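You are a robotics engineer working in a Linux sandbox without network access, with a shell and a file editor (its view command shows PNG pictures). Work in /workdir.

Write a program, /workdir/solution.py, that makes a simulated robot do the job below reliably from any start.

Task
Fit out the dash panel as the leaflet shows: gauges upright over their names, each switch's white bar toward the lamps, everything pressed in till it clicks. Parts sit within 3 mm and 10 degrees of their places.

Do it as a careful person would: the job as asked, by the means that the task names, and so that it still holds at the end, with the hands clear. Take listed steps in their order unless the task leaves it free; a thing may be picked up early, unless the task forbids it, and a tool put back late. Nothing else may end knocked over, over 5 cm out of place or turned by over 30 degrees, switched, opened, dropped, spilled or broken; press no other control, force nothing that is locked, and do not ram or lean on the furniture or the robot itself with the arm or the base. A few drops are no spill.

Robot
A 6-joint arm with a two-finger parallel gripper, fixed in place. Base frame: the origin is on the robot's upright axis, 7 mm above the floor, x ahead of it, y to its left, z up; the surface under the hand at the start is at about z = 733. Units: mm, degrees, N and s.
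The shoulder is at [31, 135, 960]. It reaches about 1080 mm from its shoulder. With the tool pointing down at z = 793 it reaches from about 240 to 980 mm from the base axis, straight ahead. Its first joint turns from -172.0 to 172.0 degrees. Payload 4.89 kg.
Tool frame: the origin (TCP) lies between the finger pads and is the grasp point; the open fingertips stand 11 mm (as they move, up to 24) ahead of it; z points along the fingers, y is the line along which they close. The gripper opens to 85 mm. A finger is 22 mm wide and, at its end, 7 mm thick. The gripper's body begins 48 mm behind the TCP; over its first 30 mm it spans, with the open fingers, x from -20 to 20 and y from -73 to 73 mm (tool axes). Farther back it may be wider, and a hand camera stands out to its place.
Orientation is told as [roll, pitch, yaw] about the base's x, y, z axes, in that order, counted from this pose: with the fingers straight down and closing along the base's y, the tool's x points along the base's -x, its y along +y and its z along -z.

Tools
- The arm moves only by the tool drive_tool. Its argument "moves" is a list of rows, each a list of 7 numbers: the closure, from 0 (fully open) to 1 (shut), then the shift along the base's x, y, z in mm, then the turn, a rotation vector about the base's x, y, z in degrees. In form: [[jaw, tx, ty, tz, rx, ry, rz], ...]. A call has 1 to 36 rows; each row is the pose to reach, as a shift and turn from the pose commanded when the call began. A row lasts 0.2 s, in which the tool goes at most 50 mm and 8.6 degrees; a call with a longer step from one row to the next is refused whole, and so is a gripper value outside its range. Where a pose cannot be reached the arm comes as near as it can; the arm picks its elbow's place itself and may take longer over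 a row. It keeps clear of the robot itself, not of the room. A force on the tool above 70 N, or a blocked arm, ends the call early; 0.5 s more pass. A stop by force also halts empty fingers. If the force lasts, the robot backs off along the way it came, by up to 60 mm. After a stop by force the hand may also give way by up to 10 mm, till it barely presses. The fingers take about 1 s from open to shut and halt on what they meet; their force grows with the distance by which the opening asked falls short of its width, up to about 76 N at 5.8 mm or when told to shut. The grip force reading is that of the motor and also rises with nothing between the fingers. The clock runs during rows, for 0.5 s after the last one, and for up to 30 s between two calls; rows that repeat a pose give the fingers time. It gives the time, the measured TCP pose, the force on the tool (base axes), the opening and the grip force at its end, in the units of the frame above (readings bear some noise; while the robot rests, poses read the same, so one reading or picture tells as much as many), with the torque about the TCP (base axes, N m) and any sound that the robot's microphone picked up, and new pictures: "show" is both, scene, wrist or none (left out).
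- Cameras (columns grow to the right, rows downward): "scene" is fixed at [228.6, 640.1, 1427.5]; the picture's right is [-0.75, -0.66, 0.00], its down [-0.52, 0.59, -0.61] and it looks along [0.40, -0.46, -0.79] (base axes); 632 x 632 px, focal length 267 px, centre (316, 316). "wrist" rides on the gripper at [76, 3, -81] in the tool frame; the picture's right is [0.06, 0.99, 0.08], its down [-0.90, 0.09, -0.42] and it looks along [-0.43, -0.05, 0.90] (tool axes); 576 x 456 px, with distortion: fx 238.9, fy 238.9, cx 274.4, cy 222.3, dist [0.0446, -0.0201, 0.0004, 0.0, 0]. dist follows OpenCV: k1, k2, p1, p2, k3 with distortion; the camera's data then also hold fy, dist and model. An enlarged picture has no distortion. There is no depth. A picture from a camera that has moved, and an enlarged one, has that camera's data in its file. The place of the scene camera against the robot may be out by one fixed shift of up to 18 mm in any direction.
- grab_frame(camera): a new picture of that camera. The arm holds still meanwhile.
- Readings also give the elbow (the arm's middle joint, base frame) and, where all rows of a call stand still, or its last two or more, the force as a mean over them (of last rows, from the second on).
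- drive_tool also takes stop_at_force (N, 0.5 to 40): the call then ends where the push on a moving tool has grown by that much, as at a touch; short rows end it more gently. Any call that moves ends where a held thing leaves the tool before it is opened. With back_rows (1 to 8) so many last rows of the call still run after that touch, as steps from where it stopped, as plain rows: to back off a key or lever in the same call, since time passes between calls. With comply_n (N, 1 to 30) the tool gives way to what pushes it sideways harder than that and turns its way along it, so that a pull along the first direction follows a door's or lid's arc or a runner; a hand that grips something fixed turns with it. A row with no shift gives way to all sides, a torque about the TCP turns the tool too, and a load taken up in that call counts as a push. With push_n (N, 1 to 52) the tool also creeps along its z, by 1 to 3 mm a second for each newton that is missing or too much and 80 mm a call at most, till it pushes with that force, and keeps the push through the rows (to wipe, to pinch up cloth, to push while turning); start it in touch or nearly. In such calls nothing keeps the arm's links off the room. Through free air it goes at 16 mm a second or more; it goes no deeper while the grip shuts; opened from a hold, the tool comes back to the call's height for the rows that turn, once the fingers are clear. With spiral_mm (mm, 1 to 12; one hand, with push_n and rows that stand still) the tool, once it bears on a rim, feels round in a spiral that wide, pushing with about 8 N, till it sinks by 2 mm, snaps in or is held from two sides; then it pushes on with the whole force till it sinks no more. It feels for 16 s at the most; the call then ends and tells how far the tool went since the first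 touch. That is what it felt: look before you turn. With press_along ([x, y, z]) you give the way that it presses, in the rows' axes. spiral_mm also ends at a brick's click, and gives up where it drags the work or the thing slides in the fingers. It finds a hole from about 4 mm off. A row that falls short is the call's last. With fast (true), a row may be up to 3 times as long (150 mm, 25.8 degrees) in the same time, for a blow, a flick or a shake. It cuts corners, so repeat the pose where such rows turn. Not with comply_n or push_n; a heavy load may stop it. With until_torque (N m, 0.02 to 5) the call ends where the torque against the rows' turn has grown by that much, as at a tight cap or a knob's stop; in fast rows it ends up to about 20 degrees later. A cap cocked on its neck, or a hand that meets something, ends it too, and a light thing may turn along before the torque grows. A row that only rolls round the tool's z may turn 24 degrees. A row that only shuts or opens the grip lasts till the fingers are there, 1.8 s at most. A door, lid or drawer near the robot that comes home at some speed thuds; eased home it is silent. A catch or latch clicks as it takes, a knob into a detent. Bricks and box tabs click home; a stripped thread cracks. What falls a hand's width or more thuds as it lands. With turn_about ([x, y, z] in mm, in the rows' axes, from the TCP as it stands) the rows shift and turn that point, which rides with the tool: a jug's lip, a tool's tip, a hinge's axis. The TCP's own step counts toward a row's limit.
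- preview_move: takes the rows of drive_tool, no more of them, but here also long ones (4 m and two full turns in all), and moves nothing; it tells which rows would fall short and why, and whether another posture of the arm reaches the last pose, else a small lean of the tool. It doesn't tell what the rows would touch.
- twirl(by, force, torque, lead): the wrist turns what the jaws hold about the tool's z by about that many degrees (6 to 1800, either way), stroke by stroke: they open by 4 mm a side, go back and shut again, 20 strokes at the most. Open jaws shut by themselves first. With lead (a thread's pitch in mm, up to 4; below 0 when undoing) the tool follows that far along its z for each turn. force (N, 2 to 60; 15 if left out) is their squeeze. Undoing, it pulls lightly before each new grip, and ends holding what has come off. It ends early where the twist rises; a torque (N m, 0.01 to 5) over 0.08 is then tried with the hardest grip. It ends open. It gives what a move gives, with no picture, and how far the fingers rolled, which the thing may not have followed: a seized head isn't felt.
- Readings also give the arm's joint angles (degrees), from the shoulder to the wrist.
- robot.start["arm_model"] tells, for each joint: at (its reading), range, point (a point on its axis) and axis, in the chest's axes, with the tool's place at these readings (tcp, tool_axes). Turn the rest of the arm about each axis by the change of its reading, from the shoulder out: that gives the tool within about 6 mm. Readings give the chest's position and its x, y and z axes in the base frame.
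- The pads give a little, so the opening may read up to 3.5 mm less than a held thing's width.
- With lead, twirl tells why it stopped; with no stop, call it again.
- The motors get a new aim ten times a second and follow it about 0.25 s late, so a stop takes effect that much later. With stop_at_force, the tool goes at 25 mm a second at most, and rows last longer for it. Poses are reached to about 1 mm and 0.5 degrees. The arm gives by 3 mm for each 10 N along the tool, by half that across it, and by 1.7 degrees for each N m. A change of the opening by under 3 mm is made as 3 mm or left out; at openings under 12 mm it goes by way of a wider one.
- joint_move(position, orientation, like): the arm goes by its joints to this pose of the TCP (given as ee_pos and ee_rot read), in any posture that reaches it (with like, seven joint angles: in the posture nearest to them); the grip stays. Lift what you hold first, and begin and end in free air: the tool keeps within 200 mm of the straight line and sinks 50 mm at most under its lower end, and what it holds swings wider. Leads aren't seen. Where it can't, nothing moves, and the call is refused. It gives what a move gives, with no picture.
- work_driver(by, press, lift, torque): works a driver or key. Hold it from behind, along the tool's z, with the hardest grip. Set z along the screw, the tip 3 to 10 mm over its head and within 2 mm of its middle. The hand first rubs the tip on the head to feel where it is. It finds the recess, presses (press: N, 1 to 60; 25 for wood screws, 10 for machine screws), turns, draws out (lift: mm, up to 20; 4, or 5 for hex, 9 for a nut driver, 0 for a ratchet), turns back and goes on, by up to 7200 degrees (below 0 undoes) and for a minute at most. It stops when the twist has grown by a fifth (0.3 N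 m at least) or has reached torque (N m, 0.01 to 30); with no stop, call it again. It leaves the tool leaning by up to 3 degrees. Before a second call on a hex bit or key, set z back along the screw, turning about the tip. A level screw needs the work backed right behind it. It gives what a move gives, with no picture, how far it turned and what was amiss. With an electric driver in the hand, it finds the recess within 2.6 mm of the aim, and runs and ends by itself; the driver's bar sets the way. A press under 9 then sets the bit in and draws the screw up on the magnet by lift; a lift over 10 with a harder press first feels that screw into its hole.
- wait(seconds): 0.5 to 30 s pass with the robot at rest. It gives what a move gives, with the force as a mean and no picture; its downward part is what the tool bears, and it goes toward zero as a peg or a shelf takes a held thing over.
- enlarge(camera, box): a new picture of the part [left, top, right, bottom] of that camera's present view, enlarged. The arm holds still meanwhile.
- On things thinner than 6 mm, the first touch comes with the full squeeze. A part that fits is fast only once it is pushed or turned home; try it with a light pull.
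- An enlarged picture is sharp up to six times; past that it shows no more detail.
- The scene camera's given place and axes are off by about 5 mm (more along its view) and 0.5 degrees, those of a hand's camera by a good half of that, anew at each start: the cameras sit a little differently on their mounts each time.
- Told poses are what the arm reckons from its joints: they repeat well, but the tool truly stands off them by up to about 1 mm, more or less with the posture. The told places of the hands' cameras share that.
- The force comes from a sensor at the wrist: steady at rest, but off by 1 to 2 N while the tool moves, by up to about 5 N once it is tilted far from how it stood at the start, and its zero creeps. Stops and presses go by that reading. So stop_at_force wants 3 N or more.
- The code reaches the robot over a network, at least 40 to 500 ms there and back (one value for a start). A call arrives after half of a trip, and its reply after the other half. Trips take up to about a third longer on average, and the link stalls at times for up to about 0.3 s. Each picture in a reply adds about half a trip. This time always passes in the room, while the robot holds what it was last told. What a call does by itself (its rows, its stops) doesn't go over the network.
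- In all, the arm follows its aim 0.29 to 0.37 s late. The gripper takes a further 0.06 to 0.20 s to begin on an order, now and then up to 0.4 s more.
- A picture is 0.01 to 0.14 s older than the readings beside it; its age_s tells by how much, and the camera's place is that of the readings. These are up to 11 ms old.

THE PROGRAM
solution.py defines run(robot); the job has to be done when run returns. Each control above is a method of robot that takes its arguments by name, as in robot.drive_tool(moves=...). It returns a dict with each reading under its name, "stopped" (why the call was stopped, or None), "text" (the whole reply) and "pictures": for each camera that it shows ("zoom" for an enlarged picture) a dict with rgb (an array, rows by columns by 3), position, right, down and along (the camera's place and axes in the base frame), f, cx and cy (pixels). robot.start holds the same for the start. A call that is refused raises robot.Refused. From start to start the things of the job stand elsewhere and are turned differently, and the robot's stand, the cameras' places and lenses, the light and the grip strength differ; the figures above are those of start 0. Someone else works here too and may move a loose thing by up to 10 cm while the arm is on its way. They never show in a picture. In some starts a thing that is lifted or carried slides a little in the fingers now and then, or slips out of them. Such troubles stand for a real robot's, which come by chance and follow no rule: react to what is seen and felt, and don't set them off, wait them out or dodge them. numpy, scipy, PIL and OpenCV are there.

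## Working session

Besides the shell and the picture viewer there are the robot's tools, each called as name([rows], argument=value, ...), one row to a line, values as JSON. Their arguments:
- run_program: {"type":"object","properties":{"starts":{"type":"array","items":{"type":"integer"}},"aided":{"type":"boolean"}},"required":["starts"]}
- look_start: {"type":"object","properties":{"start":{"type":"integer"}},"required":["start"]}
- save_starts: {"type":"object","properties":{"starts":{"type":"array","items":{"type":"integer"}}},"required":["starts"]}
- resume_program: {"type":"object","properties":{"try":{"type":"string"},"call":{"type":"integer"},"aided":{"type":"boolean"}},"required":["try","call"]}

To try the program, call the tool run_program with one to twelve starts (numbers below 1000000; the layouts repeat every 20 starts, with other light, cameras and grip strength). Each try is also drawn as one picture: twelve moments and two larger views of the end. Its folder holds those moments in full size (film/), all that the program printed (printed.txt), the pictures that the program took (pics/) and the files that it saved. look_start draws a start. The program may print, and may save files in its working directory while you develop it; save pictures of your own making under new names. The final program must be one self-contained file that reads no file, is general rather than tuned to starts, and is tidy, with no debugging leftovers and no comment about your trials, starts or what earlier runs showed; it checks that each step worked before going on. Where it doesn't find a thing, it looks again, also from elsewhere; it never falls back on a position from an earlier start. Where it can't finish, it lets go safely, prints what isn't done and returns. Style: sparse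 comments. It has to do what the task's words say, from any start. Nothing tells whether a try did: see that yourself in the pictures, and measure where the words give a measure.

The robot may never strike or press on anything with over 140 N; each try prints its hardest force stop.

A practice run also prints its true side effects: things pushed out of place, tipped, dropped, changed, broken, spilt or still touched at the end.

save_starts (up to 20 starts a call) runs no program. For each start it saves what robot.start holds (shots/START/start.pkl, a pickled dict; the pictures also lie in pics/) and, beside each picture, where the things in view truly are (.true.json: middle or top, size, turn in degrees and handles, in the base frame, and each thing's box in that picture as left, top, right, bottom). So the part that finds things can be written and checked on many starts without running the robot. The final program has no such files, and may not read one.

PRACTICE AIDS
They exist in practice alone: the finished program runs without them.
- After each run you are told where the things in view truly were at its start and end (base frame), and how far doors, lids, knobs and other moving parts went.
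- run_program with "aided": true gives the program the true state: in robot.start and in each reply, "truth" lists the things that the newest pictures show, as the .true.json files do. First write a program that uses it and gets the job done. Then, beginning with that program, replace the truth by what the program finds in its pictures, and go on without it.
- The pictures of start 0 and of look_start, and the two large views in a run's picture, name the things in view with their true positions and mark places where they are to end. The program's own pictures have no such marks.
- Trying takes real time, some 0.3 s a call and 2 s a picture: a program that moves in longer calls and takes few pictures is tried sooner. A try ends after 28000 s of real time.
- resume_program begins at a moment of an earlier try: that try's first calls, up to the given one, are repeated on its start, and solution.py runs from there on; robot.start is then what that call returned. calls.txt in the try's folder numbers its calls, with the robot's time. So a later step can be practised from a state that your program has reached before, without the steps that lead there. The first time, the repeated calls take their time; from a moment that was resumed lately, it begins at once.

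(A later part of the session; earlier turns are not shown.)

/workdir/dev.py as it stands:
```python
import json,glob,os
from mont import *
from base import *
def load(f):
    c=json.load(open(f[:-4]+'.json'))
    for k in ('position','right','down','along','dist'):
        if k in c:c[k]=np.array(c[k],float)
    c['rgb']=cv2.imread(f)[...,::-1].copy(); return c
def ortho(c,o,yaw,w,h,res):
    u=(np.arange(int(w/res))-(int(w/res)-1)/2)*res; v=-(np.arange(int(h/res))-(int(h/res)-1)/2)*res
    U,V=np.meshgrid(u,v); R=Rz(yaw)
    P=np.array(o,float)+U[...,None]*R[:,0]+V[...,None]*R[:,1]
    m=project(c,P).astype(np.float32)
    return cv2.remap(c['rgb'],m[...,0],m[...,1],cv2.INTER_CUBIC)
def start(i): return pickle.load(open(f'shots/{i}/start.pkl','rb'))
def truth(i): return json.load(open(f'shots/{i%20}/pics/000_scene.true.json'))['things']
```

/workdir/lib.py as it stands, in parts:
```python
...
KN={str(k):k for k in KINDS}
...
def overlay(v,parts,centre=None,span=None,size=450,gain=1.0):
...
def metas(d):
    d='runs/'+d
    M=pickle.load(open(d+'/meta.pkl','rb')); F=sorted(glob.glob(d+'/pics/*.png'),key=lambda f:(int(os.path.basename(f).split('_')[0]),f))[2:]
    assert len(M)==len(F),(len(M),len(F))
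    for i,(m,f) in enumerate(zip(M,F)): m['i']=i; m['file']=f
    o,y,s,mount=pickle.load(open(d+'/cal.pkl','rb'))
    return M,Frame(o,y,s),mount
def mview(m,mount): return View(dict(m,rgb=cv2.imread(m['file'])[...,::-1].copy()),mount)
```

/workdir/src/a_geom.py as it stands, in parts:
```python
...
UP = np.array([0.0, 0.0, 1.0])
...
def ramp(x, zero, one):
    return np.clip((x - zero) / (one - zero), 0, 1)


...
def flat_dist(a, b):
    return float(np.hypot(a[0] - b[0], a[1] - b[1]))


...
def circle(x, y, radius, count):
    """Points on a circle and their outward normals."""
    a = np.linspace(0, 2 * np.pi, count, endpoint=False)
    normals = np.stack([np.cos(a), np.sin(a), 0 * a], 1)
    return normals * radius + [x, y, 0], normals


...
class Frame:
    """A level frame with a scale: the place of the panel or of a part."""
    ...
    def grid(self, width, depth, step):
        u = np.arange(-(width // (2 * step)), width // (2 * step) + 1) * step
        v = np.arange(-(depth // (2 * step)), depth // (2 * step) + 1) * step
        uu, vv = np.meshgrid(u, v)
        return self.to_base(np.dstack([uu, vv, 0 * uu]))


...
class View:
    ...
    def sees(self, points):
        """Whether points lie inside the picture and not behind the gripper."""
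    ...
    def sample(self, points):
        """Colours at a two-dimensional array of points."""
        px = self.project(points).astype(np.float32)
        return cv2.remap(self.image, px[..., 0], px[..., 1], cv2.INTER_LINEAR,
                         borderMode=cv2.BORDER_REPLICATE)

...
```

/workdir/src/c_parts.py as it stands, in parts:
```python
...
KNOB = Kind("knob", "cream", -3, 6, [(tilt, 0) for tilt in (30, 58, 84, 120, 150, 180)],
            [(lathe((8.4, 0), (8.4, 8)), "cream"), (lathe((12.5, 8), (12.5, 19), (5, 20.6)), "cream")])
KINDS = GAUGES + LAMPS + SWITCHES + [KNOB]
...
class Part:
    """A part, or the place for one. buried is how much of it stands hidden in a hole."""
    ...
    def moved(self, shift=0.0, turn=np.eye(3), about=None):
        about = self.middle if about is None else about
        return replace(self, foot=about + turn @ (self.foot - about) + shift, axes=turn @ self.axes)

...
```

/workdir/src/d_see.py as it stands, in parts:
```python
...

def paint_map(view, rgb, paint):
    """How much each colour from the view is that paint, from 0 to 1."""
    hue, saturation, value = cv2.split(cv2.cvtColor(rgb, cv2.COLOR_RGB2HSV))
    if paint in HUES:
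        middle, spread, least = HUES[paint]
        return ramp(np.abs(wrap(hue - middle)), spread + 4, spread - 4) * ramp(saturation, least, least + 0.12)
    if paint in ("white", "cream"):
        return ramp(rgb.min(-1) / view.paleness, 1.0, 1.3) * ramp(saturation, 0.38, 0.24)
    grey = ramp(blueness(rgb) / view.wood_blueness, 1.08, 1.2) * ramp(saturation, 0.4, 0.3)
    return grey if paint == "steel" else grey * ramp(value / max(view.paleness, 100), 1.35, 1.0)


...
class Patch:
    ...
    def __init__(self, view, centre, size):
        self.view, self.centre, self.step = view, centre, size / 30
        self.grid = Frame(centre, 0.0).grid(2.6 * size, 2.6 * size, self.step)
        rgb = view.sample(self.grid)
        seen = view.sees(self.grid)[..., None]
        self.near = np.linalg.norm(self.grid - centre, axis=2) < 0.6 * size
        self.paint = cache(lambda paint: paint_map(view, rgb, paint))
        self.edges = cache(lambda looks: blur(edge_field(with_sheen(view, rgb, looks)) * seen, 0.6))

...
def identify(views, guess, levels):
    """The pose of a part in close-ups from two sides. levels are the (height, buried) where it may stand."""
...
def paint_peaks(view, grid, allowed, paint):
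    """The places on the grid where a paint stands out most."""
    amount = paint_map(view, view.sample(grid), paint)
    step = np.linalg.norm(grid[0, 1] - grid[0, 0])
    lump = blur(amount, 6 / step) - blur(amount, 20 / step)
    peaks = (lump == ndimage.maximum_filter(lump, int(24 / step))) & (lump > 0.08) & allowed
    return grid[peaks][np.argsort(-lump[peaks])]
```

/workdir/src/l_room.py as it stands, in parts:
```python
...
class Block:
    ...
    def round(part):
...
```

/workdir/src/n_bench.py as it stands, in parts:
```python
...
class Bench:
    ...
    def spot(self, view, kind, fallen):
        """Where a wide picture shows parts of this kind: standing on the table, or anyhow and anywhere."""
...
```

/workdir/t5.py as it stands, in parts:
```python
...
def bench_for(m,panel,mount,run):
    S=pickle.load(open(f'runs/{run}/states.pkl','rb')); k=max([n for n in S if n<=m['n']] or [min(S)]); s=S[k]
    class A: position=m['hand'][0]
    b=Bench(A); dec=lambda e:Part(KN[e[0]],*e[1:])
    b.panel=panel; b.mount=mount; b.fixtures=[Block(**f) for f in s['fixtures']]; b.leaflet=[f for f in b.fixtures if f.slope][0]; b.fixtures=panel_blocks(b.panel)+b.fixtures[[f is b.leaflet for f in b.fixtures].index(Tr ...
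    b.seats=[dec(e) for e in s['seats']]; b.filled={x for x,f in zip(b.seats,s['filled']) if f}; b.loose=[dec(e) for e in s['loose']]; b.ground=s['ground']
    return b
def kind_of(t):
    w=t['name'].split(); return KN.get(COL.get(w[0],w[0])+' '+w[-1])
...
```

```bash
cd /workdir && grep -h '^CAL' runs/024_start45/log.txt | sed 's/>, </\n</g' | cut -c1-150 | tail -17; for d in runs/024_*; do grep -h '^CAL' $d/log.txt | grep -oE '\] [0-9]+ \[' ; done | tr '\n' ' '; cat t13.py; cat t6.py; cat lib.py
```

```text
CAL Frame(origin=array([748.51, 159.8 , 796.07]), yaw=np.float64(-93.0871161792682), scale=np.float64(1.002378029879007)) [-1.08  1.55  5.72 -0.12  0.
<blue gauge [708.1 560.6 754.2] y-135 t0 s0.71 | err [ 2.1 -2.4 -0.8] y-125 t0
<yellow gauge [871.9 547.6 750.2] y-30 t0 s0.71 | err [-0.1 -0.4 -0.8] y-34 t0
<green gauge [681.6 418.4 756.2] y-135 t0 s0.46 | err [ 0.6 -0.6 -0.8] y-139 t0
<red switch [ 784.9 -128.1  746.6] y90 t0 s0.62 | err [ 0.9 -1.1 -0.4] y92 t0
<black switch [ 735.7 -201.2  746.6] y-105 t0 s0.53 | err [ 1.7 -0.2 -0.4] y-109 t0
<black switch [597.7 -76.9 746.6] y-120 t0 s0.51 | err [ 0.7 -0.9 -0.4] y-129 t0
<black switch [ 658.8 -188.3  746.6] y120 t0 s0.50 | err [-0.2 -0.3 -0.4] y114 t0
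<black switch [ 725.4 -115.5  746.6] y-45 t0 s0.49 | err [ 1.4  0.5 -0.4] y-40 t0
<blue lamp [ 886.4 -103.2  756.3] y0 t0 s0.48 | err [ 0.4 -1.2 -0.7] y-173 t0
<green lamp [ 844.8 -247.1  756.3] y0 t0 s0.46 | err [ 0.8 -1.1 -0.7] y-132 t0
<red lamp [ 858.7 -199.6  756.3] y0 t0 s0.46 | err [ 0.7 -1.6 -0.7] y-56 t0
<orange lamp [ 872.2 -150.9  756.3] y0 t0 s0.42 | err [ 0.2 -0.9 -0.7] y-60 t0
<cream knob [611.3 559.7 740.2] y0 t0 s0.37 | err [ 1.3  0.7 -0.8] y-84 t0
<red lamp [ 757.3 -128.4  756.3] y0 t0 s0.28 | err [-100.7   69.6   -0.7] y-56 t0>]
] 15 [ ] 15 [ ] 15 [ ] 15 [ ] 15 [ ] 14 [ ] 15 [ ] 15 [ ] 15 [ ] 14 [ ] 15 [ ] 15 [ # re-run identify on all recorded inspections of fallen / false guesses
import sys,re
SRC=sys.argv[1]
exec(open('lib.py').read().replace('/workdir/src',SRC)); exec(open('t5.py').read().replace('from lib import *','').split("if __name__")[0])
for run in sys.argv[2:]:
    M,panel,mount=metas(run); seen={}; table=panel.origin[2]-66*panel.scale
    for l in open(f'runs/{run}/log.txt'):
        l=re.sub(' +',' ',l)
        if l.startswith(' # pic'): pic=int(l.split()[2])
        m=re.match(r'= identify <(\w+ \w+) \[(.*?)\] y(\S+) t(\d+) .*-> <.*? t(\d+) s([\d.]+)',l)
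        if not m or (m[5]=='0' and float(m[6])>0.66): continue
        c=np.array(m[2].split(),float); k=KN[m[1]]
        key=(m[1],tuple(np.round(c[:2]/40)))
        if key in seen: continue
        seen[key]=1
        V=[mview(M[i],mount) for i in (pic-1,pic)]; b=bench_for(M[pic],panel,mount,run)
        guess=Part(k,c,np.eye(3),panel.scale); guess=guess.moved(c-guess.middle)
        levels = [(b.table, 0), (b.table + RACK_HEIGHT * guess.scale, 0), (b.face, 0)]
        if b.over_panel(guess.middle): levels = [(b.face, 0), (b.face - guess.kind.sunk * guess.scale + 0.6, guess.kind.sunk)]
        elif guess.kind.name == "lamp": levels.append((b.rack_floor, LAMP_BURIED))
        r=identify(V,guess,levels)
        T=[t for t in (M[pic]['truth'] or [])+(M[pic-1]['truth'] or []) if kind_of(t) and (kind_of(t) is k or (k.name=='gauge'==kind_of(t).name and t['tilt']>20))]
        t=min(T,key=lambda t:flat_dist(t['centre'],c),default=None)
        ok=t and flat_dist(t['centre'],c)<30
        print(run[-2:],pic,k,f's{r.score:.2f} t{r.tilt:.0f}','taken' if b.taken(r) else '',f"true t{t['tilt']} e{np.linalg.norm(r.middle-t['centre']):.0f}" if ok else 'FALSE',flush=True)
from t5 import *
ims=[]
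for run in sys.argv[2:]:
    M,panel,mount=metas(run); seen={}; table=panel.origin[2]-66*panel.scale
    i=0
    while i<len(M)-1:
        m,m2=M[i],M[i+1]; i+=1
        if not('inspect' in m['who'] and 'inspect' in m2['who']): continue
        i+=1
        if sys.argv[1] not in m['tag']: continue
        k=KN[m['tag'].split(' ',1)[1].strip()]
        V=[mview(x,mount) for x in (m,m2)]
        c=crossing(V,[v.meet_level(v.rays([np.array(v.rgb.shape[1::-1])/2]),table)[0] for v in V])
        key=(str(k),tuple(np.round(c[:2]/40)))
        if key in seen: continue
        seen[key]=1
        T=[t for t in (m['truth'] or []) if kind_of(t) and kind_of(t).name==k.name]
        t=min(T,key=lambda t:flat_dist(t['centre'],c),default=None)
        g=Part(k,c,np.eye(3),panel.scale); g=g.moved(c-g.middle); t0=time.time()
        b=bench_for(m,panel,mount,run)
        r=identify(V,g,[(panel.origin[2],0)] if b.over_panel(c) else [(table,0),(table+20,0),(panel.origin[2],0)])
        print(m['i'],k,panel.to_local(c).round(),f'{time.time()-t0:.0f}s s{r.score:.2f} t{r.tilt:.0f}',(str(kind_of(t)),t['tilt'],(r.middle-t['centre']).round()) if t and flat_dist(t['centre'],c)<40 else '')
        im=overlay(V[0],[r],c,k.width*2.3,220); cv2.putText(im,f"{m['i']} {r.score:.2f}",(3,14),0,0.5,(255,255,0),1); ims.append(im)
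ims=ims[:40]; ims+=[0*ims[0]]*(-len(ims)%8)
cv2.imwrite('v/a.png',np.vstack([np.hstack(ims[i:i+8]) for i in range(0,len(ims),8)])[...,::-1])
import glob as _g
for _f in sorted(_g.glob('/workdir/src/[a-z]_*.py')): exec(compile(open(_f).read(),_f,'exec'))
from dev import load,start,truth,mont
import glob,json,os,time,pickle
np.set_printoptions(precision=2,suppress=True,linewidth=160)
def loadrun(d,tag=None):
    if not os.path.isdir(d): d='runs/'+d
    M=pickle.load(open(d+'/meta.pkl','rb')); F=sorted(glob.glob(d+'/pics/*.png'),key=lambda f:(int(os.path.basename(f).split('_')[0]),f))[2:]
    assert len(M)==len(F),(len(M),len(F))
    out=[]
    for i,(m,f) in enumerate(zip(M,F)):
        m['i']=i; m['file']=f
        if tag is None or tag in m['tag']+' '+m['who']: m['rgb']=cv2.imread(f)[...,::-1].copy(); out.append(m)
    o,y,s,mount=pickle.load(open(d+'/cal.pkl','rb')) if os.path.exists(d+'/cal.pkl') else (np.zeros(3),0,1,np.zeros(6))
    return out,Frame(o,y,s),mount
COL={'fuel':'yellow','oil':'green','water':'blue','volts':'red'}
KN={str(k):k for k in KINDS}
RUNS=['007_start1','007_start8']+[f'008_start{i}' for i in range(2,8)]
def tparts(T,panel):
    out=[]; S=panel.scale; table=panel.origin[2]-66*S
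    for t in T or []:
        w=t['name'].split(); c=COL.get(w[0],w[0])
        k=KN.get(c+' '+w[-1])
        if k:
            z=t['foot_top_z'][0]
            for zz in (table,table+8*S):
                if abs(z-zz)<2.5: z=zz
            p=Part(k,at_height(t['centre'],z),rot_z(t['yaw']),S,12*(z==table+8*S)); p.t=t; out.append(p)
    return out
def overlay(v,parts,centre=None,span=None,size=450,gain=1.0):
    if centre is None: im=v.rgb.copy(); k=1; o=np.zeros(2)
    else:
        k=size/(span/v.pixel_size(centre)); o=size/2-v.project(centre)*k
        im=cv2.warpAffine(v.rgb,np.array([[k,0,o[0]],[0,k,o[1]]]),(size,size),flags=cv2.INTER_CUBIC)
    im=(im*float(gain)).clip(0,255).astype(np.uint8)
    for p in parts:
        P,_=p.outline(v)
        for q,s in zip(v.project(P)*k+o,v.sees(P)): cv2.circle(im,(int(round(q[0])),int(round(q[1]))),1 if centre is not None else 0,(0,255,255) if s else (255,0,255),-1)
    return im
def metas(d):
    d='runs/'+d
    M=pickle.load(open(d+'/meta.pkl','rb')); F=sorted(glob.glob(d+'/pics/*.png'),key=lambda f:(int(os.path.basename(f).split('_')[0]),f))[2:]
    assert len(M)==len(F),(len(M),len(F))
    for i,(m,f) in enumerate(zip(M,F)): m['i']=i; m['file']=f
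    o,y,s,mount=pickle.load(open(d+'/cal.pkl','rb'))
    return M,Frame(o,y,s),mount
def mview(m,mount): return View(dict(m,rgb=cv2.imread(m['file'])[...,::-1].copy()),mount)
```

```bash
cd /workdir && cat t5.py | head -30; cat > t15.py <<'E'
from t5 import *
ims=[]
for run in sys.argv[1:]:
    M,panel,mount=metas(run)
    for m in M:
        if 'survey' not in m['who']: continue
        v=mview(m,mount); b=bench_for(m,panel,mount,run)
        found=b.spot(v,KNOB,False)
        for t in m['truth']:
            if 'knob' in t['name']:
                c=np.array(t['centre'])
                f=[p for p in found if flat_dist(p.middle,c)<15]
                print(run,m['i'],c,bool(v.sees(c)),[round(p.score,2) for p in f],round(v.paleness), v.sample(c[None,None]+UP*9).round())
                im=overlay(v,f,c,120,200); cv2.putText(im,f"{run[-2:]} {m['i']}",(3,14),0,0.5,(255,0,0),1); ims.append(im)
ims+=[0*ims[0]]*(-len(ims)%6)
cv2.imwrite('v/a.png',np.vstack([np.hstack(ims[i:i+6]) for i in range(0,len(ims),6)])[...,::-1])
E
python t15.py 024_start45 024_start40 024_start44
```

```text
from lib import *
import sys
def bench_for(m,panel,mount,run):
    S=pickle.load(open(f'runs/{run}/states.pkl','rb')); k=max([n for n in S if n<=m['n']] or [min(S)]); s=S[k]
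    class A: position=m['hand'][0]
    b=Bench(A); dec=lambda e:Part(KN[e[0]],*e[1:])
    b.panel=panel; b.mount=mount; b.fixtures=[Block(**f) for f in s['fixtures']]; b.leaflet=[f for f in b.fixtures if f.slope][0]; b.fixtures=panel_blocks(b.panel)+b.fixtures[[f is b.leaflet for f in b.fixtures].index(True):]
    b.seats=[dec(e) for e in s['seats']]; b.filled={x for x,f in zip(b.seats,s['filled']) if f}; b.loose=[dec(e) for e in s['loose']]; b.ground=s['ground']
    return b
def kind_of(t):
    w=t['name'].split(); return KN.get(COL.get(w[0],w[0])+' '+w[-1])
if __name__=='__main__':
  for run in sys.argv[2:]:
    M,panel,mount=metas(run); seen={}
    for m in M:
        if m['cam']!='wrist': continue
        for t in m['truth'] or []:
            k=kind_of(t)
            if k and sys.argv[1] in str(k) and t['tilt']>20 and flat_dist(t['centre'],m['hand'][0])<200 and t['centre'][2]>700:
                key=(t['name'],tuple(np.round(np.array(t['centre'])/25)))
                if seen.get(key,0)>=2: continue
                v=mview(m,mount); c=np.array(t['centre'])
                if not v.sees(c): continue
                seen[key]=seen.get(key,0)+1
                b=bench_for(m,panel,mount,run); t0=time.time(); r=apart(b.spot(v,k,True))
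                print(m['i'],k,t['tilt'],panel.to_local(c).round(),f'{time.time()-t0:.0f}s',' '.join(('*' if flat_dist(p.middle,c)<k.width*.5 else '')+f'{p.score:.2f}/t{p.tilt:.0f}' for p in r[:6]))
024_start45 7 [587. 340. 741.] False [] 156 [[[139. 126. 124.]]]
024_start45 7 [610. 559. 741.] False [] 156 [[[139. 126. 124.]]]
024_start45 8 [587. 340. 741.] False [] 134 [[[123. 120. 121.]]]
024_start45 8 [610. 559. 741.] False [] 134 [[[123. 120. 121.]]]
024_start45 9 [587. 340. 741.] True [] 142 [[[229. 235. 224.]]]
024_start45 9 [610. 559. 741.] True [0.37] 142 [[[214. 217. 206.]]]
024_start45 10 [587. 340. 741.] False [] 163 [[[125. 117. 106.]]]
024_start45 10 [610. 559. 741.] False [] 163 [[[201. 191. 154.]]]
024_start40 7 [590. 489. 743.] False [] 122 [[[181. 169. 123.]]]
024_start40 7 [522. 640. 743.] False [] 122 [[[181. 169. 123.]]]
024_start40 8 [590. 489. 743.] False [] 107 [[[93. 85. 78.]]]
024_start40 8 [522. 640. 743.] False [] 107 [[[93. 85. 78.]]]
024_start40 9 [590. 489. 743.] True [0.44] 125 [[[213. 214. 183.]]]
024_start40 9 [522. 640. 743.] True [0.36] 125 [[[196. 198. 167.]]]
024_start40 10 [590. 489. 743.] True [0.25] 143 [[[215. 217. 183.]]]
024_start40 10 [522. 640. 743.] False [] 143 [[[206. 192. 144.]]]
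024_start44 7 [709. -65. 753.] True [0.23] 146 [[[192. 198. 175.]]]
024_start44 7 [ 668. -124.  753.] True [0.46] 146 [[[222. 231. 206.]]]
024_start44 8 [709. -65. 753.] True [0.22] 123 [[[212. 219. 194.]]]
024_start44 8 [ 668. -124.  753.] True [] 123 [[[221. 229. 203.]]]
024_start44 9 [709. -65. 753.] False [] 128 [[[145. 115. 113.]]]
024_start44 9 [ 668. -124.  753.] False [] 128 [[[145. 115. 113.]]]
024_start44 10 [709. -65. 753.] False [] 144 [[[199. 179. 151.]]]
024_start44 10 [ 668. -124.  753.] False [] 144 [[[199. 179. 151.]]]
```

View /workdir/v/a.png

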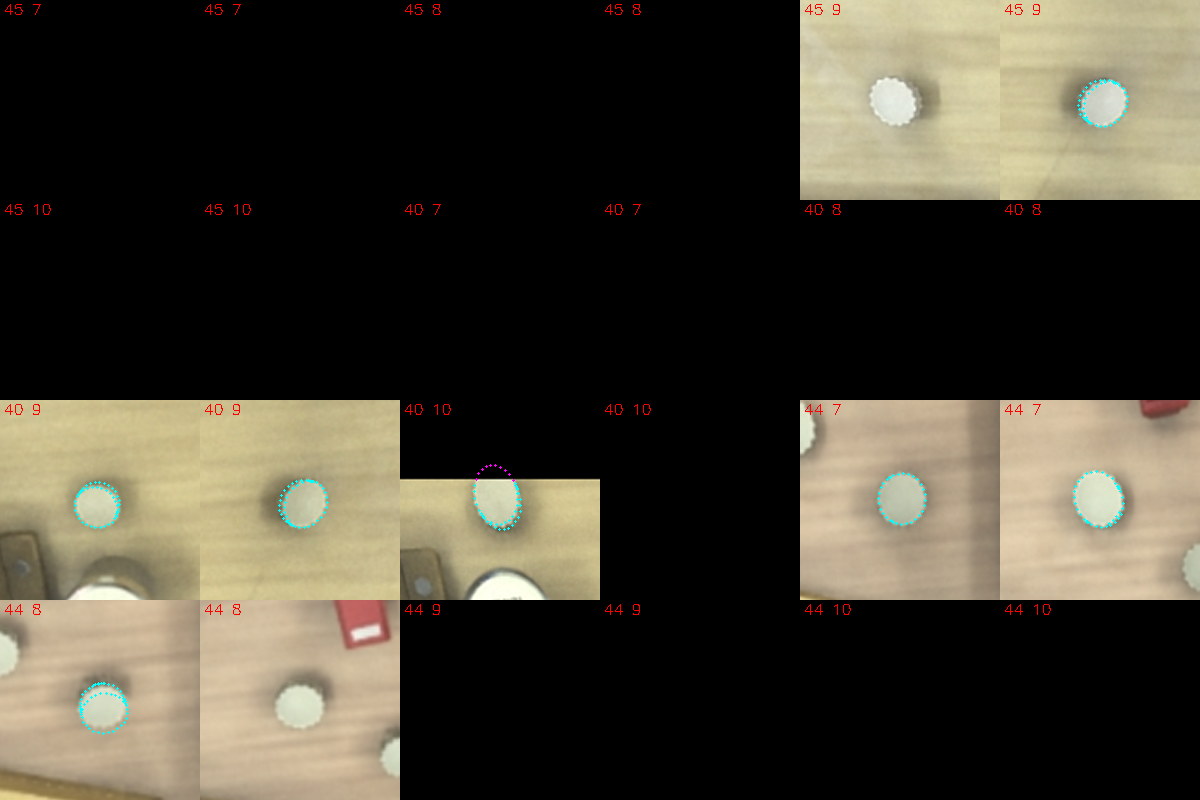

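```bash
cd /workdir && cat > t16.py <<'E'
# knob spot scores in survey pictures: true and false
import sys
SRC=sys.argv[1]
exec(open('lib.py').read().replace('/workdir/src',SRC)); exec(open('t5.py').read().replace('from lib import *','').split("if __name__")[0])
from multiprocessing import Pool
cv2.setNumThreads(1)
KS=[k for k in KINDS if sys.argv[2] in str(k)]
def one(run):
    M,panel,mount=metas(run); T=[];F=[]
    for m in M:
        if 'survey' not in m['who']: continue
        v=mview(m,mount); b=bench_for(m,panel,mount,run)
        for k in KS:
            found=b.spot(v,k,False)
            C=[np.array(t['centre']) for t in m['truth'] if kind_of(t) is k]
            A=[np.array(t['centre']) for t in m['truth'] if kind_of(t) and 'gauge' in t['name']]
            for c in C:
                if v.sees(c+circle(0,0,k.width*0.7,8)[0]).all(): T.append((round(max([p.score for p in found if flat_dist(p.middle,c)<12],default=0),2),run[-2:],m['i']))
            F+=[(round(p.score,2),run[-2:],m['i']) for p in found if all(flat_dist(p.middle,c)>=20 for c in C) and all(flat_dist(p.middle,c)>=33 for c in A)]
    return T,F
with Pool(os.cpu_count()) as P: R=P.map(one,[d[5:] for d in sorted(glob.glob('runs/02[014]_start*'))])
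T=sorted(sum([r[0] for r in R],[])); F=sorted(sum([r[1] for r in R],[]))[::-1]
print(len(T),'med',T[len(T)//2][0],'low',[f'{a}@{b}/{c}' for a,b,c in T[:16]]); print('false',[f'{a}@{b}/{c}' for a,b,c in F[:8]])
E
nproc; time python t16.py /workdir/src knob
```

```text
2
88 med 0.49 low ['0@22/8', '0@35/9', '0@44/8', '0@45/9', '0.22@44/8', '0.23@44/7', '0.24@29/8', '0.26@30/8', '0.26@30/8', '0.26@38/8', '0.28@32/8', '0.29@18/8', '0.3@24/8', '0.3@41/10', '0.31@29/7', '0.33@24/8']
false ['0.19@24/9', '0.17@32/9', '0.16@42/9', '0.16@31/9', '0.16@28/9', '0.15@42/9', '0.15@26/9', '0.15@22/9']
real	0m6.774s
user	0m11.444s
sys	0m0.599s
```

```bash
cd /workdir && cat edit.py && rm -rf src2 && cp -r src src2 && python - <<'E'
import re
p='src2/d_see.py'; s=open(p).read()
s=s.replace('''def paint_map(view, rgb, paint):
    """How much each colour from the view is that paint, from 0 to 1."""''','''def paint_map(view, rgb, paint, around=None):
    """How much each colour from the view is that paint, from 0 to 1. around is how pale the ground is there."""''')
s=s.replace('''        return ramp(rgb.min(-1) / view.paleness, 1.0, 1.3) * ramp(saturation, 0.38, 0.24)''','''        ground = view.paleness if around is None else np.maximum(around, 0.7 * view.paleness)
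        return ramp(rgb.min(-1) / ground, 1.0, 1.3) * ramp(saturation, 0.38, 0.24)''')
s=s.replace('''paint_map(view, rgb, paint))
        self.edges''','''paint_map(view, rgb, paint, np.percentile(rgb.min(-1), 65)))
        self.edges''')
s=s.replace('''    amount = paint_map(view, view.sample(grid), paint)
    step = np.linalg.norm(grid[0, 1] - grid[0, 0])
''','''    rgb, step = view.sample(grid), np.linalg.norm(grid[0, 1] - grid[0, 0])
    amount = paint_map(view, rgb, paint, cv2.medianBlur(rgb.min(-1).astype(np.uint8), int(36 / step) * 2 + 1))
''')
open(p,'w').write(s)
E
for k in knob gauge switch; do for s in src src2; do echo $k $s; python t16.py /workdir/$s $k; done; done
```

```text
def sub(f,*pairs):
    s=open(f).read()
    for a,b in zip(pairs[::2],pairs[1::2]):
        assert a in s,a
        s=s.replace(a,b)
    open(f,'w').write(s)
knob src
88 med 0.49 low ['0@22/8', '0@35/9', '0@44/8', '0@45/9', '0.22@44/8', '0.23@44/7', '0.24@29/8', '0.26@30/8', '0.26@30/8', '0.26@38/8', '0.28@32/8', '0.29@18/8', '0.3@24/8', '0.3@41/10', '0.31@29/7', '0.33@24/8']
false ['0.19@24/9', '0.17@32/9', '0.16@42/9', '0.16@31/9', '0.16@28/9', '0.15@42/9', '0.15@26/9', '0.15@22/9']
knob src2
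88 med 0.5 low ['0.21@44/8', '0.23@29/8', '0.24@44/7', '0.24@44/8', '0.26@38/8', '0.26@40/9', '0.27@18/8', '0.28@32/8', '0.29@29/7', '0.29@30/8', '0.3@30/8', '0.31@24/8', '0.32@41/10', '0.34@45/9', '0.35@42/9', '0.36@22/9']
false ['0.16@42/9', '0.16@22/9', '0.15@31/9', '0.13@44/9', '0.13@42/9', '0.13@28/8', '0.13@24/9', '0.13@22/9']
gauge src
211 med 0.72 low ['0@15/9', '0@16/9', '0@35/9', '0@35/10', '0@37/9', '0@39/9', '0@41/9', '0@46/9', '0.32@28/10', '0.36@17/10', '0.39@27/9', '0.4@37/10', '0.46@22/9', '0.47@27/9', '0.49@20/10', '0.49@34/9']
false ['0.25@44/8', '0.24@26/7', '0.23@35/8', '0.22@27/7', '0.22@27/7', '0.21@31/8', '0.21@27/7', '0.21@26/8']
gauge src2
211 med 0.72 low ['0@15/9', '0@16/9', '0@35/9', '0@35/10', '0@37/9', '0@39/9', '0@41/9', '0@46/9', '0.32@28/10', '0.36@17/10', '0.39@27/9', '0.4@37/10', '0.46@22/9', '0.47@27/9', '0.49@20/10', '0.49@34/9']
false ['0.26@26/7', '0.21@26/7', '0.2@26/8', '0.19@26/7', '0.17@26/7', '0.17@17/7', '0.16@16/7', '0.15@17/7']
switch src
241 med 0.52 low ['0.37@43/8', '0.38@44/8', '0.39@29/8', '0.39@32/8', '0.4@23/8', '0.4@27/8', '0.4@27/8', '0.4@27/8', '0.4@29/8', '0.4@42/8', '0.41@20/8', '0.42@15/8', '0.42@22/8', '0.42@25/8', '0.42@26/8', '0.42@27/7']
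false ['0.18@26/7', '0.15@18/8', '0.14@40/8', '0.14@37/8', '0.14@24/8', '0.13@44/8', '0.13@43/8', '0.13@38/10']
switch src2
241 med 0.52 low ['0.37@43/8', '0.38@44/8', '0.39@29/8', '0.39@32/8', '0.4@23/8', '0.4@27/8', '0.4@27/8', '0.4@27/8', '0.4@29/8', '0.4@42/8', '0.41@20/8', '0.42@15/8', '0.42@22/8', '0.42@25/8', '0.42@26/8', '0.42@27/7']
false ['0.15@37/8', '0.15@24/8', '0.14@43/8', '0.14@40/8', '0.14@38/8', '0.14@24/8', '0.14@19/8', '0.14@18/8']
```

```bash
cd /workdir && ls runs | tr '\n' ' '; R=$(grep -l DROP runs/01[4-9]*/log.txt runs/022*/log.txt 2>/dev/null | cut -d/ -f2); echo $R; (python t5.py knob $R > v/k_old.txt 2>&1; echo done) ; mv src src_old; mv src2 src; python t5.py knob $R > v/k_new.txt 2>&1; paste -d'\n' v/k_old.txt v/k_new.txt | cut -c1-140 | head -70
```

```text
003_start0 004_start0 006_start0 007_start1 007_start8 008_start2 008_start3 008_start4 008_start5 008_start6 008_start7 009_start6 010_start6 011_start6 012_start0 013_start0 014_start0 015_start10 015_start9 016_start11 016_start12 017_start13 017_start14 018_start14 019_start14 020_start15 020_start16 020_start17 020_start18 020_start19 020_start21 020_start22 020_start23 021_start20 021_start24 021_start25 021_start26 021_start27 021_start28 021_start29 021_start30 021_start31 021_start32 021_start33 021_start34 022_start24 023_start24 024_start35 024_start36 024_start37 024_start38 024_start39 024_start40 024_start41 024_start42 024_start43 024_start44 024_start45 024_start46 016_start11 016_start12 017_start13 017_start14
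done
792 cream knob 81 [-319. -101.  -54.] 7s *0.53/t84 0.24/t84 0.10/t30 0.07/t58 0.07/t58 0.06/t30
792 cream knob 81 [-319. -101.  -54.] 7s *0.51/t84 0.32/t30 0.26/t84 0.07/t30 0.05/t150 0.03/t30
798 cream knob 81 [396. -61. -54.] 7s 0.73/t30 *0.55/t84 0.19/t30 0.06/t30 0.04/t58 0.04/t58
798 cream knob 81 [396. -61. -54.] 8s 0.77/t30 *0.56/t84 0.12/t84 0.04/t120 0.04/t84 0.02/t30
267 cream knob 180 [-126. -149.  -55.] 7s *0.67/t30 0.11/t84 0.08/t58 0.07/t84 0.06/t84 0.05/t84
267 cream knob 180 [-126. -149.  -55.] 6s *0.65/t30 0.10/t58 0.04/t30 0.03/t84 0.03/t84 0.03/t84
272 cream knob 180 [-311.  -94.  -55.] 3s *0.69/t30 0.05/t58 0.04/t58 0.01/t30 0.01/t84 0.01/t58
272 cream knob 180 [-311.  -94.  -55.] 4s *0.66/t30 0.04/t150 0.04/t58 0.03/t58 0.03/t58 0.03/t120
277 cream knob 180 [-311.  -94.  -55.] 3s *0.70/t30 0.05/t58 0.03/t58 0.01/t58 0.01/t84 0.01/t30
277 cream knob 180 [-311.  -94.  -55.] 4s *0.67/t30 0.04/t150 0.04/t58 0.03/t58 0.03/t120 0.02/t58
297 cream knob 81 [-342.  -93.  -53.] 4s *0.55/t30 0.05/t58 0.03/t30 0.02/t58 0.01/t120 0.01/t84
297 cream knob 81 [-342.  -93.  -53.] 5s *0.51/t30 0.06/t84 0.03/t58 0.03/t84 0.03/t120 0.03/t120
437 cream knob 63 [-226.  -71.  -52.] 7s 0.32/t30 0.26/t30 *0.25/t30 0.18/t58 0.18/t120 0.13/t84
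437 cream knob 63 [-226.  -71.  -52.] 7s 0.37/t30 *0.25/t30 0.22/t30 0.18/t58 0.17/t58 0.15/t84
444 cream knob 81 [288. -92. -52.] 5s *0.56/t30 0.13/t120 0.12/t84 0.07/t120 0.03/t58 0.02/t84
444 cream knob 81 [288. -92. -52.] 6s *0.53/t30 0.20/t120 0.10/t120 0.08/t30 0.04/t58 0.04/t30
449 cream knob 63 [290. -89. -52.] 7s *0.73/t30 0.14/t58 0.08/t120 0.04/t30 0.04/t58 0.04/t84
449 cream knob 63 [290. -89. -52.] 6s *0.69/t30 0.19/t120 0.09/t120 0.08/t30 0.05/t58 0.04/t84
472 cream knob 81 [161. -68.  14.] 8s *0.57/t30 0.08/t120 0.08/t120 0.07/t84 0.07/t30 0.05/t84
472 cream knob 81 [161. -68.  14.] 6s *0.68/t30 0.16/t120 0.11/t120 0.09/t120 0.07/t58 0.04/t30
476 cream knob 81 [161. -68.  14.] 8s *0.52/t84 0.37/t30 0.33/t58 0.30/t30 0.29/t58 0.27/t30
476 cream knob 81 [161. -68.  14.] 7s *0.47/t84 0.40/t30 0.40/t30 0.34/t58 0.21/t120 0.17/t30
```

```bash
cd /workdir && rm -rf src_old; grep -nE '^= (identify|choose_grip|free_place|follow_slide)|# pic .*inspect' runs/023_start24/log.txt | sed -E 's/ +/ /g; s/^([0-9]*:= (identify|choose_grip|follow_slide)).*-> /\1 /' | cut -c1-170 | head -70; ls runs/023_start24 | head; cat t10.py
```

```text
23: # pic 7 close_up<close_up<inspect<find
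25: # pic 8 close_up<close_up<inspect<find
26:= identify <black switch [613.7 139.2 757.1] y143 t172 s0.72 | err [-0.3 0.2 0.1] y143 t171>
28:= choose_grip [Pose([605. 140.2 769.2] y358 l36), -13.28]
39:= choose_grip [Pose([ 652. -198.9 774.4] y360 l29), 1.50]
40:= choose_grip [Pose([ 623. -204.9 774.4] y20 l29), 1.07]
41:= choose_grip [Pose([ 626. -210.1 774.4] y40 l29), 0.71]
42:= choose_grip [Pose([ 674.8 -208.5 771.8] y-60 l0), 1.26]
43:= choose_grip [Pose([ 677.8 -206. 771.8] y-40 l0), 1.59]
44:= choose_grip [Pose([ 663. -207.7 772.1] y-20 l-52), 1.67]
45:= choose_grip [Pose([ 664.5 -199. 772.1] y-0 l-52), 1.42]
46:= choose_grip [Pose([645.6 554.7 771.8] y20 l0), 1.52]
47:= choose_grip [Pose([640.5 590.5 771.8] y60 l0), 1.35]
48:= choose_grip [Pose([ 642.3 -182. 774.4] y260 l29), 0.78]
49:= choose_grip [Pose([ 636.3 -182. 774.4] y280 l29), 1.14]
50:= choose_grip [Pose([ 630.6 -184.1 774.4] y300 l29), 1.53]
51:= choose_grip [Pose([ 626. -187.9 774.4] y320 l29), 1.94]
52:= choose_grip [Pose([ 623. -193.1 774.4] y340 l29), 1.88]
53:= free_place -> Pose([ 637.1 -211.3 769.4] y260 l-60)
56:= follow_slide <black switch [ 638.8 -199.6 786.1] y-10 t90 s0.72 | err [ 0.8 -0.6 1.1] y-18 t89>
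66: # pic 12 close_up<close_up<inspect<find
68: # pic 13 close_up<close_up<inspect<find
69:= identify <black switch [ 633.7 -198.8 754.2] y-92 t85 s0.83 | err [-0.3 0.2 0.2] y-107 t82>
71:= choose_grip [Pose([ 638.5 -184.1 768.5] y252 l22), 1.56]
85:= free_place -> Pose([ 637.2 -210.6 776.9] y260 l-60)
88:= follow_slide <black switch [ 640. -197.3 780.4] y-98 t3 s0.83 | err [-0. 1.7 -4.6] y-100 t1>
89:= choose_grip [Pose([ 621.5 -199. 767.8] y360 l29), 1.46]
90:= choose_grip [Pose([ 622.6 -205.1 767.8] y20 l29), 1.07]
91:= choose_grip [Pose([ 625.7 -210.5 767.8] y40 l29), 0.71]
92:= choose_grip [Pose([ 630.4 -214.4 767.8] y60 l29), 0.38]
93:= choose_grip [Pose([ 634.8 -224.6 765.3] y-100 l-52), 0.95]
94:= choose_grip [Pose([ 643.8 -224.6 765.3] y-80 l-52), 1.21]
95:= choose_grip [Pose([ 644.8 -208.6 765.4] y-60 l0), 1.28]
96:= choose_grip [Pose([646.9 -56.2 765.4] y-40 l0), 1.39]
97:= choose_grip [Pose([646.4 521. 765.4] y-0 l0), 1.22]
98:= choose_grip [Pose([ 649.7 -195.2 765.4] y20 l0), 0.90]
99:= choose_grip [Pose([ 647.8 -191.9 765.4] y40 l0), 0.57]
100:= choose_grip [Pose([ 644.8 -189.4 765.4] y240 l0), 0.26]
101:= choose_grip [Pose([ 612.4 -181.7 767.8] y260 l29), 0.79]
102:= choose_grip [Pose([ 636.2 -181.5 767.8] y280 l29), 1.13]
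103:= choose_grip [Pose([ 600.4 -183.8 767.8] y300 l29), 1.55]
104:= choose_grip [Pose([ 595.7 -187.8 767.8] y320 l29), 1.98]
105:= choose_grip [Pose([ 622.6 -193. 767.8] y340 l29), 1.88]
106:= free_place -> Pose([ 619.2 -191.7 769.2] y340 l27)
109:= follow_slide <black switch [ 639.1 -199.5 778.9] y63 t90 s0.83 | err [ 3.1 -1.5 -1.1] y-21 t84>
118: # pic 18 close_up<close_up<inspect<find
120: # pic 19 close_up<close_up<inspect<find
121:= identify <black switch [ 639. -198.4 758.2] y164 t170 s0.44 | err [ 2. -0.4 4.2] y-20 t82>
123:= choose_grip [Pose([ 636. -193. 767.] y299 l22), -5.26]
134: # pic 22 close_up<close_up<inspect<find
136: # pic 23 close_up<close_up<inspect<find
137:= identify <black switch [ 637.3 -197.8 757.2] y-179 t106 s0.44 | err [0.3 0.2 3.2] y-20 t82>
139:= choose_grip [Pose([ 626.8 -196.6 765.4] y354 l0), 1.04]
151:= choose_grip [Pose([590.8 -79.2 767.9] y0 l29), 1.64]
152:= choose_grip [Pose([ 622.6 -205.1 767.9] y20 l29), 1.07]
153:= choose_grip [Pose([ 625.7 -210.5 767.9] y40 l29), 0.71]
154:= choose_grip [Pose([ 630.4 -214.4 767.9] y60 l29), 0.38]
155:= choose_grip [Pose([ 634.8 -224.6 765.3] y-100 l-52), 0.95]
156:= choose_grip [Pose([ 643.8 -224.6 765.3] y-80 l-52), 1.21]
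157:= choose_grip [Pose([ 644.8 -208.6 765.4] y-60 l0), 1.28]
158:= choose_grip [Pose([643.8 513.8 765.4] y-40 l0), 0.56]
159:= choose_grip [Pose([645.7 517.2 765.4] y-20 l0), 0.89]
160:= choose_grip [Pose([ 620.4 -199.2 765.4] y-0 l0), 1.21]
161:= choose_grip [Pose([ 649.7 -195.2 765.4] y20 l0), 0.90]
162:= choose_grip [Pose([ 647.8 -191.9 765.4] y40 l0), 0.57]
163:= choose_grip [Pose([ 644.8 -189.4 765.4] y240 l0), 0.26]
164:= choose_grip [Pose([ 641.2 -188.1 765.4] y260 l0), 0.59]
165:= choose_grip [Pose([ 636.2 -181.5 767.9] y280 l29), 1.13]
166:= choose_grip [Pose([ 630.4 -183.6 767.9] y300 l29), 1.45]
167:= choose_grip [Pose([ 625.7 -187.6 767.9] y320 l29), 1.94]
cal.pkl
calls.txt
film
film.png
log.txt
meta.pkl
pics
printed.txt
solution.py
states.pkl
from t5 import *
import re
# show the close-ups with low scores: t10.py what limit runs...
what,limit=sys.argv[1],float(sys.argv[2]); ims=[]
for run in sys.argv[3:]:
    run=run.replace('runs/',''); M,panel,mount=metas(run); pic=0; pics=[]
    for l in open(f'runs/{run}/log.txt'):
        l=re.sub(' +',' ',l)
        if l.startswith(' # pic'): pic=int(l.split()[2]); pics.append(pic)
        elif l.startswith(' #'): pics=[]
        m=re.match(r'= identify .*-> <(\w+ \w+) \[(.*?)\] y(\S+) t(\d+) s([\d.]+)' if what=='ident' else r'= judge <(\w+ \w+) \[(.*?)\] y(\S+) t(\d+).*-> ([\d.]+)',l)
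        if m and float(m[5])<limit:
            c=np.array(m[2].split(),float); k=KN[m[1]]
            p=Part(k,c,rot_z(float(m[3])),panel.scale,k.sunk*(what!='ident')); p=p.moved(c-p.middle)
            V=[mview(M[i],mount) for i in ([pic-1,pic] if what=='ident' else pics)]
            if what!='ident': V=[max(V,key=lambda v:v.sees(p.halo(v)).sum())]
            for v in V:
                P,paints=p.surface(v)
                sh={q:(round(float(paint_map(v,v.sample(P[paints==q][None]),q).mean()),2),np.median(v.sample(P[paints==q][None])[0],0).round()) for q in map(str,set(paints))}
                print(run,v.picture['i'],k,m[5],f'edge {edge_support(v,p):.2f} pale {v.paleness}',sh,'spilt',paint_map(v,v.sample(p.halo(v)[None]),k.colour).mean().round(2))
                im=overlay(v,[],c,k.width*2.2,200); cv2.putText(im,f"{run[-2:]}/{v.picture['i']} {m[5]}",(3,14),0,0.5,(0,255,255),1); ims.append(im)
ims=ims[:32]; ims+=[0*ims[0]]*(-len(ims)%8)
cv2.imwrite(f'v/{what}.png',np.vstack([np.hstack(ims[i:i+8]) for i in range(0,len(ims),8)])[...,::-1])
```

```bash
cd /workdir && ls runs/023_start24/pics | head -8; cat > t17.py <<'E'
from lib import *
def metas2(d):
    d='runs/'+d
    M=pickle.load(open(d+'/meta.pkl','rb')); F=sorted(glob.glob(d+'/pics/*.png'),key=lambda f:(int(os.path.basename(f).split('_')[0]),f))[-len(M):]
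    for i,(m,f) in enumerate(zip(M,F)): m['i']=i; m['file']=f
    o,y,s,mount=pickle.load(open('runs/021_start24/cal.pkl','rb'))
    return M,Frame(o,y,s),mount
M,panel,mount=metas2('023_start24'); table=panel.origin[2]-66*panel.scale; ims=[]
for a in (12,18,22):
    V=[mview(M[i],mount) for i in (a,a+1)]
    t=[t for t in M[a]['truth'] if 'black' in t['name'] and t['tilt']>20][0]; c=np.array(t['centre']); print({k:v for k,v in t.items() if k!='box'})
    g=Part(KN['black switch'],c,np.eye(3),panel.scale); g=g.moved(c-g.middle)
    r=identify(V,g,[(table,0)]); print(r.score,r.tilt,r.axes.round(2))
    ims.append(np.hstack([overlay(v,p,c,90,300,1.5) for v in V for p in ([],[r])]))
cv2.imwrite('v/a.png',np.vstack(ims)[...,::-1])
E
python t17.py
```

```text
454_wrist.json
454_wrist.png
456_zoom.json
456_zoom.png
457_zoom.json
457_zoom.png
458_zoom.json
458_zoom.png
{'name': 'black rocker switch', 'centre': [634.0, -199.0, 754.0], 'size': [26.0, 37.0, 36.0], 'yaw': -107.0, 'tilt': 82, 'foot_top_z': [738.0, 769.0]}
0.8271462335815456 84.87127397244672 [[ 0.    0.95  0.31]
 [-0.1  -0.31  0.95]
 [ 1.   -0.03  0.09]]
{'name': 'black rocker switch', 'centre': [637.0, -198.0, 754.0], 'size': [26.0, 37.0, 36.0], 'yaw': -20.0, 'tilt': 82, 'foot_top_z': [738.0, 769.0]}
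0.42961267234658607 167.46225407350678 [[-0.96  0.27 -0.03]
 [ 0.25  0.94  0.22]
 [ 0.09  0.2  -0.98]]
{'name': 'black rocker switch', 'centre': [637.0, -198.0, 754.0], 'size': [26.0, 37.0, 36.0], 'yaw': -20.0, 'tilt': 82, 'foot_top_z': [738.0, 769.0]}
0.4735389438689523 109.5105501786674 [[ 0.7   0.25 -0.67]
 [ 0.71 -0.22  0.67]
 [ 0.02 -0.94 -0.33]]
```

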